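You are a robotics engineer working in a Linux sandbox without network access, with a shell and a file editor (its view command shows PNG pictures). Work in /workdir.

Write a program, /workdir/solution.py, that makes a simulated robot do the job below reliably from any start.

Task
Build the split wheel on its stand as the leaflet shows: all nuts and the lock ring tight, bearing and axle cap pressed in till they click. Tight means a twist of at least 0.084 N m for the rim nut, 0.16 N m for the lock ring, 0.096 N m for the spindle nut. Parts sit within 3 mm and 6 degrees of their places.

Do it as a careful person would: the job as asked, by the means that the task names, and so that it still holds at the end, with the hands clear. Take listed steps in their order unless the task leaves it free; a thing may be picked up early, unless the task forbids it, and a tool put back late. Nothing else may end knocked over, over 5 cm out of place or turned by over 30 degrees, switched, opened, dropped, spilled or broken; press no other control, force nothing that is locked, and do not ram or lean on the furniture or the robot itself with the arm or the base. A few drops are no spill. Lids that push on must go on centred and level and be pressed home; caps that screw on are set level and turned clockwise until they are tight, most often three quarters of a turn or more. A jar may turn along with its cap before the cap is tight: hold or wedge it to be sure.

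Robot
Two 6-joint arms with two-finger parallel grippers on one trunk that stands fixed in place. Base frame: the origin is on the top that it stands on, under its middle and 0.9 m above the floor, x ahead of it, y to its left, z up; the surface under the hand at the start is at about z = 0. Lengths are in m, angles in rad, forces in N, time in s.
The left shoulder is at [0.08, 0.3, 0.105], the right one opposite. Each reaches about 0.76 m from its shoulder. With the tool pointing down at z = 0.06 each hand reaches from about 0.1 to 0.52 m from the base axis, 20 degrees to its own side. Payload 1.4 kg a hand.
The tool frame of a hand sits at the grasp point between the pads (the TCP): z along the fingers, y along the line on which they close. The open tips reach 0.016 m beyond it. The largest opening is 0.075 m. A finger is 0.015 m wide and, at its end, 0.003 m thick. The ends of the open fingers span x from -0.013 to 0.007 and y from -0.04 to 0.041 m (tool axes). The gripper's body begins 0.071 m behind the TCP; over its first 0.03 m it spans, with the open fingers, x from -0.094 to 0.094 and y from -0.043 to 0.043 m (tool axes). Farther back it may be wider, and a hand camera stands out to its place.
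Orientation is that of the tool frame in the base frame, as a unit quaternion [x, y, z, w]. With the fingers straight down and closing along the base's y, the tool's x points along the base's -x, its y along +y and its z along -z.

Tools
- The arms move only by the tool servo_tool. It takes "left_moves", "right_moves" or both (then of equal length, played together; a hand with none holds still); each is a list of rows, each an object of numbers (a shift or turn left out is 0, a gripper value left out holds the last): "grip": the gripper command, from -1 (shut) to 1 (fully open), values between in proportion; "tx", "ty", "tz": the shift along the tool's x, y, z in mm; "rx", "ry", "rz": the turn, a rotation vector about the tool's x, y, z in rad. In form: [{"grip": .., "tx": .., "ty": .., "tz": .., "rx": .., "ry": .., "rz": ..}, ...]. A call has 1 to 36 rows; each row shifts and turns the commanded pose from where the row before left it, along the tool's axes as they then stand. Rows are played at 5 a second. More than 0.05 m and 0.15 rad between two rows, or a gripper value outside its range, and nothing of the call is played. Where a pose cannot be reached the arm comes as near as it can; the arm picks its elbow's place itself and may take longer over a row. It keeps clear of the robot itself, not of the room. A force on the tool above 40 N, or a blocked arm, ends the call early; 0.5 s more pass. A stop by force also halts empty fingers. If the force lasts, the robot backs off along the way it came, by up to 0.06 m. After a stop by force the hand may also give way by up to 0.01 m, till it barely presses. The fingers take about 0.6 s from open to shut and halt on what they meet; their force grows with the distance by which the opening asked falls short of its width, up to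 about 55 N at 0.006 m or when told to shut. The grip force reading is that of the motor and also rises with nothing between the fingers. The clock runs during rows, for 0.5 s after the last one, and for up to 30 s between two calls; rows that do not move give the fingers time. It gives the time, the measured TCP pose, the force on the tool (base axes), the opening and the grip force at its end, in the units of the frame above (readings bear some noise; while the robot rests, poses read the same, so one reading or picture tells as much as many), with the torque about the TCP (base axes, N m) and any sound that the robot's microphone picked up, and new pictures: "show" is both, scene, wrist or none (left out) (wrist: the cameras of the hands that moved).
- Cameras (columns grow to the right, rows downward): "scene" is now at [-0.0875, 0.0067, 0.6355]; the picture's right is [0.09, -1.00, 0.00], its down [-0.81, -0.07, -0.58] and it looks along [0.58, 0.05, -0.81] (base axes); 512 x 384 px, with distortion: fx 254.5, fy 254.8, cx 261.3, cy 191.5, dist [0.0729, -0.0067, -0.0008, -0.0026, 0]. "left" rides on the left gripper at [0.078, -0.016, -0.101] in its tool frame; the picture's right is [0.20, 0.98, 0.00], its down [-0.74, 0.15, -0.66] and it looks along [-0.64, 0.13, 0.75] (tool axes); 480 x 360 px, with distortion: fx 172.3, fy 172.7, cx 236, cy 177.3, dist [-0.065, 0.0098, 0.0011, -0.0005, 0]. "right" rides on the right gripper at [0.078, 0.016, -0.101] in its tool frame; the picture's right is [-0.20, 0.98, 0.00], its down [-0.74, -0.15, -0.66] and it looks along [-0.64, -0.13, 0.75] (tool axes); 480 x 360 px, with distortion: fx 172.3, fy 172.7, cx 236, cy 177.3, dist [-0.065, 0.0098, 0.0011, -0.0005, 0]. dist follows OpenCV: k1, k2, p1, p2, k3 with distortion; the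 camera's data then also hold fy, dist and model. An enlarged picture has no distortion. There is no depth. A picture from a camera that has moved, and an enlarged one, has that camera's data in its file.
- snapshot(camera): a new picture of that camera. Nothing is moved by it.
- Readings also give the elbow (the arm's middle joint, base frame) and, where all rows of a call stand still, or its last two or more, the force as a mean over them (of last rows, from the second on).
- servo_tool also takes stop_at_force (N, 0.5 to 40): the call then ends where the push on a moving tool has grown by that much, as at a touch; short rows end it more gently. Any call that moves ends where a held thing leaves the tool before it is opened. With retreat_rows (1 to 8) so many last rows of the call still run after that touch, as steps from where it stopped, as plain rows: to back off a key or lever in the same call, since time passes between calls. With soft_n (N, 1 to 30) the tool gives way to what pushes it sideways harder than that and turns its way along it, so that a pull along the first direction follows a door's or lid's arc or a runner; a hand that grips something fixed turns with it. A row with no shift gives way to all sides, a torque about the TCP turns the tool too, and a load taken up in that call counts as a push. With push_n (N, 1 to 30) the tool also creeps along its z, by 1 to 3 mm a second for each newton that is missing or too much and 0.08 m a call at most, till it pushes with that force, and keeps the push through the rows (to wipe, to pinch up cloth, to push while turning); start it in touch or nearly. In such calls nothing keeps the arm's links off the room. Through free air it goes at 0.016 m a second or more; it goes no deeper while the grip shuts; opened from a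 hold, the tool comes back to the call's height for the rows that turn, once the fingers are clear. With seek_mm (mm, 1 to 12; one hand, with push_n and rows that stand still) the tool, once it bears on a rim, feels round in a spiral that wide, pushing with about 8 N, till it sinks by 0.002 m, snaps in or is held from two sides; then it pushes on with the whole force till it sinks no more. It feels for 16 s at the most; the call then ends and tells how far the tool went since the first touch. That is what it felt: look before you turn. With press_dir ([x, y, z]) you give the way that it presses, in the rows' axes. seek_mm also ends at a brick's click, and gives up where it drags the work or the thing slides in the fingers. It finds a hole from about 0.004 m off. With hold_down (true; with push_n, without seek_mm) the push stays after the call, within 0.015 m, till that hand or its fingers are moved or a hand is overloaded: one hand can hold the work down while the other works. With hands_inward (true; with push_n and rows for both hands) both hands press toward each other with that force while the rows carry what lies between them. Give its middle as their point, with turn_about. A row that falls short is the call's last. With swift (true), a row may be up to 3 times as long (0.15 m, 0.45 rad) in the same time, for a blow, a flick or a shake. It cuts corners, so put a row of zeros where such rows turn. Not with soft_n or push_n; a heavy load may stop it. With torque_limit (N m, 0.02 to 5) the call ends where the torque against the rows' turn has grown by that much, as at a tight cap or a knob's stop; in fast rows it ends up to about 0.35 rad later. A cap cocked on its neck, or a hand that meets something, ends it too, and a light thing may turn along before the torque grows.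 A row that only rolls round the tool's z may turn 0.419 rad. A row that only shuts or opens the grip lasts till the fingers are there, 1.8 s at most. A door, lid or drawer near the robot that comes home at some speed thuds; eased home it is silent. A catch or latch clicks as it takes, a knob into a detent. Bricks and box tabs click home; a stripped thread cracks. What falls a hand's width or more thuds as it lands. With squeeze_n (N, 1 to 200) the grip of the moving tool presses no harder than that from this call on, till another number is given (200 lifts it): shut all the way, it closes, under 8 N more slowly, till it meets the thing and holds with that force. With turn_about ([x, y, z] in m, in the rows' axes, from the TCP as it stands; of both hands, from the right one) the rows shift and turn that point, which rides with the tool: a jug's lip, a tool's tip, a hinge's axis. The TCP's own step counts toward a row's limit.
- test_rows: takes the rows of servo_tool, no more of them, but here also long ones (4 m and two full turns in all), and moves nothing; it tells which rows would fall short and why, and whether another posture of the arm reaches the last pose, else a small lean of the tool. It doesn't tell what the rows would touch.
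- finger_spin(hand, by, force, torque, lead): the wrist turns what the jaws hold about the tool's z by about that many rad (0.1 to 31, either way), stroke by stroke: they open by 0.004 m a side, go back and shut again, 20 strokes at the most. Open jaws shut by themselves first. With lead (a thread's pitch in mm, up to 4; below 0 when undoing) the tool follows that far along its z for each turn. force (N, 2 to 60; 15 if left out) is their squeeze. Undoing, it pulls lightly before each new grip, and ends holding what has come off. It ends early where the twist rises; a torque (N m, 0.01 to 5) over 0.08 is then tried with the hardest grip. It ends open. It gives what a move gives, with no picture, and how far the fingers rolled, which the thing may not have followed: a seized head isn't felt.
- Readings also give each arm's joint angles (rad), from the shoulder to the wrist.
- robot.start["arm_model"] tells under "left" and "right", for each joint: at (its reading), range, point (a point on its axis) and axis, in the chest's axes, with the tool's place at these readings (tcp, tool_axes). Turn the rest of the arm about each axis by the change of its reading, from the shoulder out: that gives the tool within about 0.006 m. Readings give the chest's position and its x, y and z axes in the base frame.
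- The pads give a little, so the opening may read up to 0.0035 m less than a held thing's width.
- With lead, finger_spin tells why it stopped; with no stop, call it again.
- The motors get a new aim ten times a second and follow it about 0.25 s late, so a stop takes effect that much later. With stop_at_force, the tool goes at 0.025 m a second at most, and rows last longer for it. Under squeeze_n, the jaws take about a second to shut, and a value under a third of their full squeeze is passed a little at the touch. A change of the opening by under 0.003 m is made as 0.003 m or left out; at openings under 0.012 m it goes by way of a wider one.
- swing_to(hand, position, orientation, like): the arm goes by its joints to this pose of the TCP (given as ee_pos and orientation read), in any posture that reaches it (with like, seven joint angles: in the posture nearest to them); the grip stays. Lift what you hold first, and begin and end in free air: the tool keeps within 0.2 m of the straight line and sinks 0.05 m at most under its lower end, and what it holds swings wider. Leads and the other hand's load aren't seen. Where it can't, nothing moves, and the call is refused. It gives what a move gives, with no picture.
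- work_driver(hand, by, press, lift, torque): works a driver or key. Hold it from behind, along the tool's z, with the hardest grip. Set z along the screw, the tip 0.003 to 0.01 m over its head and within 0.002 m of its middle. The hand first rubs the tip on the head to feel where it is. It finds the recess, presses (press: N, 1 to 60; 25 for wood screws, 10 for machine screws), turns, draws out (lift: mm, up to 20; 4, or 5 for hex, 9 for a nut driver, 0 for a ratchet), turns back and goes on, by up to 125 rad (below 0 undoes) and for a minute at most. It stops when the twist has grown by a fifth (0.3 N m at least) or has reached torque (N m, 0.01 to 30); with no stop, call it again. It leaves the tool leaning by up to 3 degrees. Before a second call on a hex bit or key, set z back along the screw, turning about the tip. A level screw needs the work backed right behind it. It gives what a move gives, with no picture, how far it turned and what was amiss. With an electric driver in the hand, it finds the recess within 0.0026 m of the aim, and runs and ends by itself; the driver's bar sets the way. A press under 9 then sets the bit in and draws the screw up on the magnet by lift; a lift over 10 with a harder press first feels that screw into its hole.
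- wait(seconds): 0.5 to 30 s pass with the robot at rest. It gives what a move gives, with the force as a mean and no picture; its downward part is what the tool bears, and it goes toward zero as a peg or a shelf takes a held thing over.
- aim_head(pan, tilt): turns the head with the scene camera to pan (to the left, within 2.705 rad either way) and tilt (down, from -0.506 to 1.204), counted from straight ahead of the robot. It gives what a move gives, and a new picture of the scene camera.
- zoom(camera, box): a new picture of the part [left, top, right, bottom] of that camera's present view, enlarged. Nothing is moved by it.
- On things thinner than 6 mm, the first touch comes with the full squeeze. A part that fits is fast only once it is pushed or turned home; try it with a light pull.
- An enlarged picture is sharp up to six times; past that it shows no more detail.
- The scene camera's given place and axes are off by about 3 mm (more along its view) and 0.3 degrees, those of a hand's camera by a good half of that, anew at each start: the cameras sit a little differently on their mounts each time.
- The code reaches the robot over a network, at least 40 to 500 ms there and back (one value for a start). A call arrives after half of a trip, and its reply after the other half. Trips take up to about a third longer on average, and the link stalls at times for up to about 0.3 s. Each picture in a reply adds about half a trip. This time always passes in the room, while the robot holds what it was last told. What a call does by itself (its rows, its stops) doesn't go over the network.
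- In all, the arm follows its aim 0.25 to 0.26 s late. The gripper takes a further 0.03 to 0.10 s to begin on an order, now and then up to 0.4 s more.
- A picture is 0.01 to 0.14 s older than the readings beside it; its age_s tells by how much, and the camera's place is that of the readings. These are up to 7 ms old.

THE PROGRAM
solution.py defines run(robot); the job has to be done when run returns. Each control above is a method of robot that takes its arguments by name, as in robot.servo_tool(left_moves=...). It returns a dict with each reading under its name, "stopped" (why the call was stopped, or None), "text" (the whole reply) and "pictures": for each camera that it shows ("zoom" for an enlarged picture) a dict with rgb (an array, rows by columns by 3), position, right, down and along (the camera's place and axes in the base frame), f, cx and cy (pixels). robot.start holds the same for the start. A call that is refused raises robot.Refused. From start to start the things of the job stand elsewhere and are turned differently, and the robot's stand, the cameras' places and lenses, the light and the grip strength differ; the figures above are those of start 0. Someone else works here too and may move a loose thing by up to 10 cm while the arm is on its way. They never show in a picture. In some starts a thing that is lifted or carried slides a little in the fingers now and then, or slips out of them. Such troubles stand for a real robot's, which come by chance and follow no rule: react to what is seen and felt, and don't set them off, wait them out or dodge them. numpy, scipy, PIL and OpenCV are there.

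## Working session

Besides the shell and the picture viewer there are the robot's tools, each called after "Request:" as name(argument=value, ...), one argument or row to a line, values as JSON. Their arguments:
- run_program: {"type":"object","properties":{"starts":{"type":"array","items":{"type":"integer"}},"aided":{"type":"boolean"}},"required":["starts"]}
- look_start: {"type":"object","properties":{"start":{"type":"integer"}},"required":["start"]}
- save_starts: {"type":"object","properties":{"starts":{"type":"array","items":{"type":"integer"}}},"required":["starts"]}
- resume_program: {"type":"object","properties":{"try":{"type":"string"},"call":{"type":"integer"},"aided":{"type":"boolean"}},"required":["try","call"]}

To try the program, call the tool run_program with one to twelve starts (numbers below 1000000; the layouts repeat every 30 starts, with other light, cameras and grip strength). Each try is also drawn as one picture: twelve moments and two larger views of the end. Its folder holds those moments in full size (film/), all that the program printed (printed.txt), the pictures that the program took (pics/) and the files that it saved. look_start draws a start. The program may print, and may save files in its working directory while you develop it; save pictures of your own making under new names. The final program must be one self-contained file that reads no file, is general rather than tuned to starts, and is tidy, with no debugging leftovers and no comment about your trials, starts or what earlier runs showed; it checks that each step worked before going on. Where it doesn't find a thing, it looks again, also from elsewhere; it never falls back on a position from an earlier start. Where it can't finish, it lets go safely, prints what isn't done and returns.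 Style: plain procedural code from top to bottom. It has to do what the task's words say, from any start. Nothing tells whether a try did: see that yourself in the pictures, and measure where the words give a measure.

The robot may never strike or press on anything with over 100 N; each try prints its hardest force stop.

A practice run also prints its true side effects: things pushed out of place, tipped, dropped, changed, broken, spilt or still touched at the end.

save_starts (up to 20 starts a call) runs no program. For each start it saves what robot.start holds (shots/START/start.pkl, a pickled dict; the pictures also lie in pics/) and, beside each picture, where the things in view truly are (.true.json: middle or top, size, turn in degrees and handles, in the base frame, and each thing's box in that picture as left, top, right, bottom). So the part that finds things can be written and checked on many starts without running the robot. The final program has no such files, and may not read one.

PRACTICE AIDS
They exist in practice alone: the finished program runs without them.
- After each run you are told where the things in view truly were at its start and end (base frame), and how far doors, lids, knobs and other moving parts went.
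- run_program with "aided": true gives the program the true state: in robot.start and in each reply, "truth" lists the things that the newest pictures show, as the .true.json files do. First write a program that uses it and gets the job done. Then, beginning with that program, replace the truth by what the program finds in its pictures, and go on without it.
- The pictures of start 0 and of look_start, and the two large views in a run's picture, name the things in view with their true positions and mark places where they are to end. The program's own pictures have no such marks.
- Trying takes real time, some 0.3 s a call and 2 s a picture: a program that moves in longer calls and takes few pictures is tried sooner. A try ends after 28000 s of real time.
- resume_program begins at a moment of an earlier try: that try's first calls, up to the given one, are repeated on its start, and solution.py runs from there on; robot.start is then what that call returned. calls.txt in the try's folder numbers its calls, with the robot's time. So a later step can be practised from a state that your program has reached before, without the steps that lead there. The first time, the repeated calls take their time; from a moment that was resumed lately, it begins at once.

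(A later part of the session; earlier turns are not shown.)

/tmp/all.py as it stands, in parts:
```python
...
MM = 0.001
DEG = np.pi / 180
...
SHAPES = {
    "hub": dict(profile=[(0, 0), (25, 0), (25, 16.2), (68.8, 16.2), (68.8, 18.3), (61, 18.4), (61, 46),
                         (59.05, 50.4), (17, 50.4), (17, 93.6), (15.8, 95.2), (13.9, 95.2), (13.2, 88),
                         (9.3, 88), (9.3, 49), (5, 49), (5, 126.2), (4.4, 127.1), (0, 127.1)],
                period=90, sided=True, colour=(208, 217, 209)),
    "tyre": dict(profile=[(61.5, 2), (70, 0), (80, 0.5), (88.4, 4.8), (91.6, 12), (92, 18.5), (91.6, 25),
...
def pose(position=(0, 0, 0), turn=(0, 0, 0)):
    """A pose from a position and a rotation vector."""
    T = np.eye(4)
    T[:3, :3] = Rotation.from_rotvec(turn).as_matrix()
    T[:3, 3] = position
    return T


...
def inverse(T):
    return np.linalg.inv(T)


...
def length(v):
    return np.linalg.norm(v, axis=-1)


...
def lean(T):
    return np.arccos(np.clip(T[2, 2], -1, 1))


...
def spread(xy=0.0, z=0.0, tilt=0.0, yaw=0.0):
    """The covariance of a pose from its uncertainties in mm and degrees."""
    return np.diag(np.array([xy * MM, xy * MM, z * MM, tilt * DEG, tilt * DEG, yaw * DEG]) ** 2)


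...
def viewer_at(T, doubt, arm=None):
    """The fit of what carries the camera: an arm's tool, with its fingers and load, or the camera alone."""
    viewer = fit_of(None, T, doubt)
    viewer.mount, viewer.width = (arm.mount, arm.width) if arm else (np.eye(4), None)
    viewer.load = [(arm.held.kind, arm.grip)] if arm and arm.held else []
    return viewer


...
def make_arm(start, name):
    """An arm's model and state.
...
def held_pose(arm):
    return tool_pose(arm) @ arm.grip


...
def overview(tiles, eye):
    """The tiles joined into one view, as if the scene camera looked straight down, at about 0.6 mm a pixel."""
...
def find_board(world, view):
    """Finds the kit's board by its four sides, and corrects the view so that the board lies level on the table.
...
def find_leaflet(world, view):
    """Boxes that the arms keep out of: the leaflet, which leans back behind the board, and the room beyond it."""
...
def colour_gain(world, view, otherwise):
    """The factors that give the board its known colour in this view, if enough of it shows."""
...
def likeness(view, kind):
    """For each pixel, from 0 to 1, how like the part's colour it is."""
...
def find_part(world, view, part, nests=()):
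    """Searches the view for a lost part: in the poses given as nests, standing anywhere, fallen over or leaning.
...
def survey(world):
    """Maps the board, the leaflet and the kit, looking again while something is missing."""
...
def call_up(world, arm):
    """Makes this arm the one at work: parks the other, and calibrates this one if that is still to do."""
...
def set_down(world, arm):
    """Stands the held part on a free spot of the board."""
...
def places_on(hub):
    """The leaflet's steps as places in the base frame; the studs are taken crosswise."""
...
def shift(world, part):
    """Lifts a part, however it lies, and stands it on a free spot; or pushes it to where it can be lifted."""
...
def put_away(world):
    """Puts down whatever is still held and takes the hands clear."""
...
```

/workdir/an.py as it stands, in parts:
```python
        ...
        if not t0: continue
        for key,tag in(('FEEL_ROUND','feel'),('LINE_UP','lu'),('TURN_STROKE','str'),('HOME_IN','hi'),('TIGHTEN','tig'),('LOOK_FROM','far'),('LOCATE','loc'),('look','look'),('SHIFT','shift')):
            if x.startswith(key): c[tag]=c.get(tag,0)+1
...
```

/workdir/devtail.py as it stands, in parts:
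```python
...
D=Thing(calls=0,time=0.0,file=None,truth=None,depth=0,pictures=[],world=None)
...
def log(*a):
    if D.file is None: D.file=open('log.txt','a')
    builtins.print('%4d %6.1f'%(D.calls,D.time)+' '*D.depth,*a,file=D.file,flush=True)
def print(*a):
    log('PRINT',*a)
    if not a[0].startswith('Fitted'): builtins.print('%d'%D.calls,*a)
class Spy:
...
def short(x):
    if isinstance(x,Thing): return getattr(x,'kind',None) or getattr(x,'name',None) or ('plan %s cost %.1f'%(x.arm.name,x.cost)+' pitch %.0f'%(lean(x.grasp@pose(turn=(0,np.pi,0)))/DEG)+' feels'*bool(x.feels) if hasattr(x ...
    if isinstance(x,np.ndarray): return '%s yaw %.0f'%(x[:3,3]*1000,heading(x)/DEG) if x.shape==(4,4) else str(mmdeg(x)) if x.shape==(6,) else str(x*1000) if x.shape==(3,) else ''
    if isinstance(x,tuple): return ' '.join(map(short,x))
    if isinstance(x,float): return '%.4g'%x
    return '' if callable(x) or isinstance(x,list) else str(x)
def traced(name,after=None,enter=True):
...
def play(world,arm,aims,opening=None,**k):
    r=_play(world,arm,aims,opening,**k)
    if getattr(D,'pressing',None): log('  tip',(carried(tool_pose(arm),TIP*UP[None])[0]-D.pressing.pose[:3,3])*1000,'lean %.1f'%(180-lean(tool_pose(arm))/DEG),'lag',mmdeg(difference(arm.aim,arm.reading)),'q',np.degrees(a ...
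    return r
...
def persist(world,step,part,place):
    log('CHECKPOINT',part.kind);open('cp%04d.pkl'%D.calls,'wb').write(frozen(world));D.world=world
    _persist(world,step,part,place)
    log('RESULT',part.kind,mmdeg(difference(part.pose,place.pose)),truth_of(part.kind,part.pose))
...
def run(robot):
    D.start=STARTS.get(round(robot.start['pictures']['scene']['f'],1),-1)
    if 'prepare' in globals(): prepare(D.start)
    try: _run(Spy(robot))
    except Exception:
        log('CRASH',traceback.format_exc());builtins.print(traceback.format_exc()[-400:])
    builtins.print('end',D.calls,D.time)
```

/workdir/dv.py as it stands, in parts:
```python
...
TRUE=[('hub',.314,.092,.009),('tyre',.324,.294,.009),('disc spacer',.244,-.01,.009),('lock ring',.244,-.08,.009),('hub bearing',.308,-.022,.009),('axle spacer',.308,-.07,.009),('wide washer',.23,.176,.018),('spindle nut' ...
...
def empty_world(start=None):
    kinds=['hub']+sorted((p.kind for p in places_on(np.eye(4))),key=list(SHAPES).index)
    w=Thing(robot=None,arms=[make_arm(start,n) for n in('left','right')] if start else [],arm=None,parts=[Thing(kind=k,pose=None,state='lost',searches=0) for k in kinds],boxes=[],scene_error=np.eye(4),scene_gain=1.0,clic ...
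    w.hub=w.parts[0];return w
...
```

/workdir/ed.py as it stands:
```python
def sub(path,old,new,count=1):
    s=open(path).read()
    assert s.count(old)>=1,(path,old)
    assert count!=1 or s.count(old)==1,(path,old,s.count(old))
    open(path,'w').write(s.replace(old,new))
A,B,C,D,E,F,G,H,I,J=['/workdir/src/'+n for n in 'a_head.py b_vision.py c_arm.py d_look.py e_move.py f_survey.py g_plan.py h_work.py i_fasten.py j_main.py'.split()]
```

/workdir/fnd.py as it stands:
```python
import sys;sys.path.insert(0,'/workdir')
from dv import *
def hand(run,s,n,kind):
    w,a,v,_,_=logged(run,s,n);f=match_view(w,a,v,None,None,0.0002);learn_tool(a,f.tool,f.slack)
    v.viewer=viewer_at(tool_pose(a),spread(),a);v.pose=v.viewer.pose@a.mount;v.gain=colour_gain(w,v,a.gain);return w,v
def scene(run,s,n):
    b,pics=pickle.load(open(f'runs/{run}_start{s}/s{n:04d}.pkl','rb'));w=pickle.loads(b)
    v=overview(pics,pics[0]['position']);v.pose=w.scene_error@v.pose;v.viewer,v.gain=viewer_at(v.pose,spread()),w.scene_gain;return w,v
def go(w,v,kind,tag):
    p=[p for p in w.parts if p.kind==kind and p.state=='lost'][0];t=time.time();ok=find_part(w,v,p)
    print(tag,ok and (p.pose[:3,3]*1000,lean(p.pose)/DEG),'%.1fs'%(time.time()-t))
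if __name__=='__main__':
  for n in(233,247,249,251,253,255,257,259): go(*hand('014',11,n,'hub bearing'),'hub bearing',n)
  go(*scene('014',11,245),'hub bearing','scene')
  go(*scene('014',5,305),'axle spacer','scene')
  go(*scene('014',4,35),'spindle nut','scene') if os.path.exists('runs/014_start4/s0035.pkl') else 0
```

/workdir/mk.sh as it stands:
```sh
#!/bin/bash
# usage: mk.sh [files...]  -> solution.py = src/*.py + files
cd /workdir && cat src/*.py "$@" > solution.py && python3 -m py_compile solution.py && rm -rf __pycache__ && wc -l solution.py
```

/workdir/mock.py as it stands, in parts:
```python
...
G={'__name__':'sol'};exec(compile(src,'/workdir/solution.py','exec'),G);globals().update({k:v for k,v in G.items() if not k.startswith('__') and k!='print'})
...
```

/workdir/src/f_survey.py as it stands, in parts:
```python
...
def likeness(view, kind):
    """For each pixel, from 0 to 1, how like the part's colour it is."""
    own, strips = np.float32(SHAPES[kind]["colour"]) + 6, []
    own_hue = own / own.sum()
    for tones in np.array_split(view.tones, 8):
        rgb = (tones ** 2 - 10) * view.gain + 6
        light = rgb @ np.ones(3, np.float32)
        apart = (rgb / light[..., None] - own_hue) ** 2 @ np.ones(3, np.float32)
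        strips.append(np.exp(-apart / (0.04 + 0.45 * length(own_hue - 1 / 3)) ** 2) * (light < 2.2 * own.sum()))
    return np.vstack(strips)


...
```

```bash
cd /workdir && cat > /tmp/e.py <<'EOF'
exec(open('ed.py').read())
sub(F,'''    """For each pixel, from 0 to 1, how like the part's colour it is."""
    own, strips = np.float32(SHAPES[kind]["colour"]) + 6, []
    own_hue = own / own.sum()
''','''    """For each pixel, from 0 to 1, how like the part's colour it is. Out of the glare, that is deeper."""
    own, strips = np.float32(SHAPES[kind]["colour"]) + 6, []
    own_tint = own / own.sum() - 1 / 3
''')
sub(F,'''        apart = (rgb / light[..., None] - own_hue) ** 2 @ np.ones(3, np.float32)
        strips.append(np.exp(-apart / (0.04 + 0.45 * length(own_hue - 1 / 3)) ** 2) * (light < 2.2 * own.sum()))
''','''        tint = rgb / light[..., None] - 1 / 3
        depth = np.clip(tint @ own_tint / (own_tint @ own_tint), 1, 2.2)
        apart = (tint - depth[..., None] * own_tint) ** 2 @ np.ones(3, np.float32)
        strips.append(np.exp(-apart / (0.04 + 0.45 * length(own_tint)) ** 2) * (light < 2.2 * own.sum()))
''')
EOF
python3 /tmp/e.py; cat > /tmp/t.py <<'EOF'
import sys;sys.path.insert(0,'/workdir')
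from dv import *
R=pickle.load(open('/tmp/col.pkl','rb'))
def like(rgb,k): return likeness(Thing(tones=np.sqrt(np.float32(rgb)+10)[:,None],gain=1),k).mean()
K=[k for k in SHAPES if 'peg' not in k and any(r[0]==k for r in R)]
for k in K:
    H=[r[3] for r in R if r[0]==k and r[1]=='hand'];S=[r[3] for r in R if r[0]==k and r[1]=='scene']
    print('%-12s'%k,*[np.percentile([like(x,k) for x in X],[3,20,50]) for X in(H,S)],[(o,round(float(m),2)) for o in K if o!=k and (m:=np.mean([like(r[3],k) for r in R if r[0]==o]))>.4])
EOF
cat > srv.py <<'EOF'
"""offline survey on logged scene tiles of a run: errors against the known layout"""
from dv import *
from multiprocessing import Pool
def one(f):
    b,pics=pickle.load(open(f,'rb'));w=empty_world();t=time.time()
    v=overview(pics,pics[0]['position']);v.viewer,v.gain=viewer_at(v.pose,spread()),1.0
    assert find_board(w,v);v.gain=colour_gain(w,v,1.0);w.leaflet,bb=find_leaflet(w,v);w.boxes=[w.board,w.leaflet,bb]
    miss=[p.kind for p in list(w.parts) if not find_part(w,v,p)]
    T=pose((.314,.054,.0045))@inverse(w.board.pose);e=[]
    for p in w.parts:
        if p.state!='lost' and 'peg' not in p.kind: e.append((min(length((T@p.pose)[:3,3]-t[1:]) for t in TRUE if t[0]==p.kind)*1000,p.kind,lean(p.pose)/DEG))
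    return '%s miss %s worst %.1f %s lean %.0f %.0fs'%(f[5:18],miss,*max(e)[:2],max(x[2] for x in e),time.time()-t)
if __name__=='__main__':
    with Pool() as P: print('\n'.join(P.map(one,sorted(glob.glob('runs/%s_start*/s0013.pkl'%sys.argv[1])))))
EOF
export OMP_NUM_THREADS=1 OPENBLAS_NUM_THREADS=1; python3 /tmp/t.py; python3 fnd.py; python3 srv.py 014
```

```text
tyre         [0.35 0.49 0.6 ] [0.7  0.77 0.86] [('rim washer', 0.43)]
outer rim    [0.77 0.81 0.86] [0.96 0.98 0.98] []
brake rotor  [0.54 0.6  0.67] [0.91 0.92 0.94] [('tyre', 0.69), ('spindle nut', 0.46), ('wide washer', 0.67), ('rim washer', 0.86)]
disc spacer  [0.8  0.82 0.84] [0.7  0.74 0.87] []
axle spacer  [0.69 0.9  0.92] [0.69 0.77 0.78] []
spacer tube  [0.69 0.91 0.95] [0.74 0.76 0.8 ] [('axle cap', 0.43), ('rim nut', 0.61)]
axle cap     [0.94 0.94 0.98] [0.88 0.91 0.98] [('spacer tube', 0.77), ('rim nut', 0.83)]
rim nut      [0.48 0.89 0.94] [0.72 0.79 0.9 ] [('spacer tube', 0.54), ('axle cap', 0.85)]
hub bearing  [0.25 0.28 0.31] [0.41 0.44 0.47] [('spacer tube', 0.79)]
lock ring    [0.58 0.62 0.73] [0.58 0.71 0.81] [('spindle nut', 0.4)]
spindle nut  [0.25 0.32 0.43] [0.73 0.74 0.79] [('tyre', 0.69), ('brake rotor', 0.8), ('wide washer', 0.71), ('rim washer', 0.88)]
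wide washer  [0.33 0.49 0.72] [0.95 0.97 0.98] [('tyre', 0.69), ('brake rotor', 0.82), ('spindle nut', 0.55), ('rim washer', 0.89)]
rim washer   [0.62 0.7  0.82] [0.91 0.94 0.95] [('tyre', 0.68), ('brake rotor', 0.79), ('spindle nut', 0.46), ('wide washer', 0.67)]
233 (array([311.04,   1.71,   9.  ]), np.float64(0.0)) 0.3s
247 (array([311.18,   1.69,   9.  ]), np.float64(0.0)) 2.5s
249 False 3.9s
251 False 4.4s
253 False 4.0s
255 (array([311. ,   1.7,   9. ]), np.float64(0.0)) 1.2s
257 (array([311.02,   1.49,   9.  ]), np.float64(0.0)) 4.6s
259 False 4.3s
scene (array([311.29,   1.54,   9.  ]), np.float64(0.0)) 1.2s
scene (array([313.43,  -3.38,   9.  ]), np.float64(0.0)) 0.7s
scene (array([224.52,  41.5 ,   9.  ]), np.float64(8.537736462515939e-07)) 1.6s
014_start0/s0 miss [] worst 0.6 wide washer lean 0 21s
014_start1/s0 miss [] worst 0.6 disc spacer lean 0 18s
014_start10/s miss [] worst 0.5 wide washer lean 0 23s
014_start11/s miss [] worst 0.4 wide washer lean 0 20s
014_start2/s0 miss [] worst 1.0 wide washer lean 0 17s
014_start3/s0 miss [] worst 1.1 wide washer lean 0 20s
014_start4/s0 miss [] worst 0.5 wide washer lean 0 21s
014_start5/s0 miss [] worst 0.4 wide washer lean 0 21s
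014_start6/s0 miss [] worst 0.4 brake rotor lean 0 20s
014_start7/s0 miss [] worst 0.5 wide washer lean 0 19s
014_start8/s0 miss [] worst 0.4 wide washer lean 0 24s
014_start9/s0 miss [] worst 0.5 wide washer lean 0 20s
```

```bash
cd /workdir && cat > exp6.py <<'EOF'


# ---- batch: 'G@az,r' put there; 'G?' forget and regain; 'G3' let fall 3 times early in the carry, then regain
JOBS={0:'G@270,96 B@90,88 Y G? B? N?',1:'n@300,100 C@60,100 Y n? C? N?',2:'D@250,97 n@120,92 Y D? n? N?',3:'w@275,92 G@230,86 Y w? G? N?',4:'L@100,98 B@290,98 Y L? B? N?',
 5:'S Y2! R2! D3',6:'O3 L2 T3',7:'w3 W3 w3',8:'S Y n3 n3',9:'S Y C3 W3',10:'S Y B3 G3',11:'S Y N3 T3'}
KINDS=dict(Y='tyre',R='outer rim',w='rim washer',n='rim nut',D='disc spacer',O='brake rotor',L='lock ring',T='spacer tube',B='hub bearing',G='axle spacer',W='wide washer',N='spindle nut',S='spindle nut',C='axle cap')
D.drop=0;D.armed=False;D.spot=None
traced('nudge');traced('plan_nudge',None,False)
_follow,_deliver,_free_spots=follow,deliver,free_spots
def follow(world,arm,aims,opening=None):
    if arm.held and D.armed:
        k=min(3+D.drop%3,len(aims)-1);D.drop-=1;D.armed=False
        _follow(world,arm,aims[:k]);part=arm.held;log('DROP',part.kind,short(held_pose(arm)));arm.held=None
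        play(world,arm,[arm.aim],arm.width+.009);arm.held=part
        play(world,arm,[arm.aim]*2+list(aims[k:k+2]),0)
        return
    _follow(world,arm,aims,opening)
class Regained(Exception): pass
def deliver(world,arm,place):
    if not D.drop and not D.fit: set_down(world,arm);raise Regained()
    D.armed=D.drop>0;_deliver(world,arm,place)
def free_spots(world,kind): return _free_spots(world,kind) if D.spot is None else (D.spot[None],np.zeros(1))
def _run(robot):
    kinds=["hub"]+sorted((p.kind for p in places_on(np.eye(4))),key=list(SHAPES).index)
    world=Thing(robot=robot,arms=[make_arm(robot.start,n) for n in("left","right")],parts=[Thing(kind=k,pose=None,state="lost",searches=0) for k in kinds],boxes=[],scene_error=np.eye(4),scene_gain=1.0,clicks=0)
    world.hub,world.arm=world.parts[0],world.arms[0]
    survey(world);places=places_on(world.hub.pose);mine={};used=[]
    call_up(world,world.arms[0])
    for job in JOBS[D.start].split():
        if D.time>LIMIT: break
        log('JOB',job);kind=KINDS[job[0]];place=[p for p in places if p.kind==kind][0];place.clicks=world.clicks
        spares=[p for p in world.parts if p.kind==kind and p.state!='placed']
        part=mine.get(job[0]) or min(spares,key=lambda p:any(p is u for u in used));used.append(part)
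        D.fit=len(job)==1 or '!' in job;D.drop=int(job[1]) if job[1:2].isdigit() else 0
        try:
            if '@' in job:
                az,r=map(float,job[2:].split(','));mine[job[0]]=part;D.spot=world.hub.pose[:3,3]+r*MM*np.array([np.cos(az*DEG),np.sin(az*DEG),0])
                try: persist(world,lambda w,p,pl:shift(w,p) or True,part,place)
                finally: D.spot=None
                continue
            if '?' in job: part.state='lost';part.searches=1
            persist(world,clear_step if job=='S' else fit_step,part,place)
        except Regained: log('RESULT',kind,'regained')
        except Setback as e:
            print('Job %s failed: %s'%(job,e))
            if world.arm.held: break
    put_away(world)
LIMIT=430
_ask=ask
class Late(Exception): pass
def ask(world,control,**k):
    if D.time>LIMIT+60: raise Late()
    return _ask(world,control,**k)
EOF
sed -i "s/log('CRASH',traceback.format_exc());builtins.print(traceback.format_exc()\[-400:\])/log('CRASH',traceback.format_exc());builtins.print(traceback.format_exc()[-120:])/" devtail.py
sed -i "s/if not a\[0\].startswith('Fitted'): builtins.print('%d'%D.calls,\*a)/if not a[0].startswith(('Fitted','Trouble')): builtins.print('%d'%D.calls,*a)/" devtail.py
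python3 - <<'EOF'
s=open('/workdir/devtail.py').read()
s=s.replace("""'strokes %s %s'%(x.arm.name,np.degrees([x.pitch,x.first,x.last])) if hasattr(x,'first') else '')""","""'strokes %s %s'%(x.arm.name,np.degrees([x.pitch,x.first,x.last])) if hasattr(x,'first') else 'nudge %s %s lean %.0f by %s'%(x.arm.name,short(x.start),180-lean(x.start)/DEG,x.shift*1000) if hasattr(x,'shift') else '')""")
open('/workdir/devtail.py','w').write(s)
s=open('/workdir/an.py').read()
s=s.replace("('SHIFT','shift'))","('SHIFT','shift'),('NUDGE','nudge'),('DROP','drop'))")
open('/workdir/an.py','w').write(s)
EOF
./mk.sh devtail.py && export OMP_NUM_THREADS=1 OPENBLAS_NUM_THREADS=1 && python3 mock.py 0 && grep "=plan_carry\|=plan_strokes\|=plan_press\|Trouble\|MOCK" /tmp/mock0/log.txt | cut -c13-110; ./mk.sh devtail.py exp6.py
```

```text
2290 solution.py
end 611 1219.3999999999949
sim time 1219.3999999999949 cpu 125.17818546295166
=plan_carry tyre tyre -> plan left cost 1.6 pitch 10  1.5s
=plan_carry outer rim outer rim -> plan left cost 2.2 pitch 28  
=plan_carry rim washer rim washer -> plan left cost 1.0 pitch 0  
=plan_carry rim washer rim washer -> plan left cost 1.0 pitch 0  
=plan_carry rim washer rim washer -> plan left cost 1.1 pitch 0  
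=plan_carry rim washer rim washer -> plan left cost 1.2 pitch 0  
=plan_carry rim nut rim nut -> plan left cost 5.0 pitch 0  
 =plan_strokes rim nut rim nut -> strokes left [16.0 60.0 -120.0]  
=plan_carry rim nut rim nut -> plan left cost 4.6 pitch 35  
 =plan_strokes rim nut rim nut -> strokes left [0.00 330.0 210.0]  1.1s
=plan_carry rim nut rim nut -> plan left cost 2.9 pitch 10  2.1s
 =plan_strokes rim nut rim nut -> strokes left [16.0 45.0 -135.0]  
=plan_carry rim nut rim nut -> plan right cost 6.0 pitch 35  1.1s
 =plan_strokes rim nut rim nut -> strokes left [8.0 45.0 -135.0]  
=plan_carry disc spacer disc spacer -> plan left cost 2.3 pitch 0  1.1s
=plan_carry brake rotor brake rotor -> plan right cost 2.8 pitch 22  1.3s
=plan_carry lock ring lock ring -> plan right cost 2.5 pitch 22  1.6s
 =plan_strokes lock ring lock ring -> strokes left [0.00 45.0 -135.0]  
=plan_carry spacer tube spacer tube -> plan left cost 2.1 pitch 16  1.7s
=plan_carry hub bearing hub bearing -> plan right cost 4.6 pitch 28  1.2s
 =plan_press hub bearing hub bearing -> left [1.5 -1.5 16.2] yaw -45  1.0s
=plan_carry axle spacer axle spacer -> plan left cost 2.7 pitch 10  1.5s
=plan_carry wide washer wide washer -> plan left cost 2.5 pitch 16  
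=plan_carry spindle nut spindle nut -> plan left cost 2.5 pitch 10  
 =plan_strokes spindle nut spindle nut -> strokes left [0.00 45.0 -135.0]  
=plan_carry axle cap axle cap -> plan left cost 4.8 pitch 42  
2343 solution.py
```

```bash
cd /workdir; ls; ls runs; wc -l src/*.py solution.py; cat mk.sh; cat exp6.py
```

```text
an.py
ba.py
col.py
cov.py
cov2.py
dev.py
devtail.py
dv.py
ed.py
exp1.py
exp2.py
exp3.py
exp4.py
exp5.py
exp6.py
fnd.py
kin.py
mk.sh
mock.py
mont.py
pics
runs
shots
solution.py
src
src_v1
src_v2
src_v3
src_v4
srv.py
start0
trk.py
tw.py
002_start0
003_start0
004_start0
005_start0
006_start0
007_start1
007_start2
007_start3
008_start0
009_start0
009_start1
009_start2
009_start3
010_start0
010_start1
010_start10
010_start11
010_start2
010_start3
010_start4
010_start5
010_start6
010_start7
010_start8
010_start9
011_start0
011_start1
011_start10
011_start11
011_start2
011_start3
011_start4
011_start5
011_start6
011_start7
011_start8
011_start9
012_start0
013_start0
013_start1
013_start2
013_start3
014_start0
014_start1
014_start10
014_start11
014_start2
014_start3
014_start4
014_start5
014_start6
014_start7
014_start8
014_start9
   364 src/a_head.py
   247 src/b_vision.py
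   152 src/c_arm.py
   127 src/d_look.py
   252 src/e_move.py
   254 src/f_survey.py
   259 src/g_plan.py
   251 src/h_work.py
   124 src/i_fasten.py
   139 src/j_main.py
  2343 solution.py
  4512 total
#!/bin/bash
# usage: mk.sh [files...]  -> solution.py = src/*.py + files
cd /workdir && cat src/*.py "$@" > solution.py && python3 -m py_compile solution.py && rm -rf __pycache__ && wc -l solution.py


# ---- batch: 'G@az,r' put there; 'G?' forget and regain; 'G3' let fall 3 times early in the carry, then regain
JOBS={0:'G@270,96 B@90,88 Y G? B? N?',1:'n@300,100 C@60,100 Y n? C? N?',2:'D@250,97 n@120,92 Y D? n? N?',3:'w@275,92 G@230,86 Y w? G? N?',4:'L@100,98 B@290,98 Y L? B? N?',
 5:'S Y2! R2! D3',6:'O3 L2 T3',7:'w3 W3 w3',8:'S Y n3 n3',9:'S Y C3 W3',10:'S Y B3 G3',11:'S Y N3 T3'}
KINDS=dict(Y='tyre',R='outer rim',w='rim washer',n='rim nut',D='disc spacer',O='brake rotor',L='lock ring',T='spacer tube',B='hub bearing',G='axle spacer',W='wide washer',N='spindle nut',S='spindle nut',C='axle cap')
D.drop=0;D.armed=False;D.spot=None
traced('nudge');traced('plan_nudge',None,False)
_follow,_deliver,_free_spots=follow,deliver,free_spots
def follow(world,arm,aims,opening=None):
    if arm.held and D.armed:
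        k=min(3+D.drop%3,len(aims)-1);D.drop-=1;D.armed=False
        _follow(world,arm,aims[:k]);part=arm.held;log('DROP',part.kind,short(held_pose(arm)));arm.held=None
        play(world,arm,[arm.aim],arm.width+.009);arm.held=part
        play(world,arm,[arm.aim]*2+list(aims[k:k+2]),0)
        return
    _follow(world,arm,aims,opening)
class Regained(Exception): pass
def deliver(world,arm,place):
    if not D.drop and not D.fit: set_down(world,arm);raise Regained()
    D.armed=D.drop>0;_deliver(world,arm,place)
def free_spots(world,kind): return _free_spots(world,kind) if D.spot is None else (D.spot[None],np.zeros(1))
def _run(robot):
    kinds=["hub"]+sorted((p.kind for p in places_on(np.eye(4))),key=list(SHAPES).index)
    world=Thing(robot=robot,arms=[make_arm(robot.start,n) for n in("left","right")],parts=[Thing(kind=k,pose=None,state="lost",searches=0) for k in kinds],boxes=[],scene_error=np.eye(4),scene_gain=1.0,clicks=0)
    world.hub,world.arm=world.parts[0],world.arms[0]
    survey(world);places=places_on(world.hub.pose);mine={};used=[]
    call_up(world,world.arms[0])
    for job in JOBS[D.start].split():
        if D.time>LIMIT: break
        log('JOB',job);kind=KINDS[job[0]];place=[p for p in places if p.kind==kind][0];place.clicks=world.clicks
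        spares=[p for p in world.parts if p.kind==kind and p.state!='placed']
        part=mine.get(job[0]) or min(spares,key=lambda p:any(p is u for u in used));used.append(part)
        D.fit=len(job)==1 or '!' in job;D.drop=int(job[1]) if job[1:2].isdigit() else 0
        try:
            if '@' in job:
                az,r=map(float,job[2:].split(','));mine[job[0]]=part;D.spot=world.hub.pose[:3,3]+r*MM*np.array([np.cos(az*DEG),np.sin(az*DEG),0])
                try: persist(world,lambda w,p,pl:shift(w,p) or True,part,place)
                finally: D.spot=None
                continue
            if '?' in job: part.state='lost';part.searches=1
            persist(world,clear_step if job=='S' else fit_step,part,place)
        except Regained: log('RESULT',kind,'regained')
        except Setback as e:
            print('Job %s failed: %s'%(job,e))
            if world.arm.held: break
    put_away(world)
LIMIT=430
_ask=ask
class Late(Exception): pass
def ask(world,control,**k):
    if D.time>LIMIT+60: raise Late()
    return _ask(world,control,**k)
```

```bash
cd /workdir; ./mk.sh devtail.py exp6.py
```

```text
2343 solution.py
```

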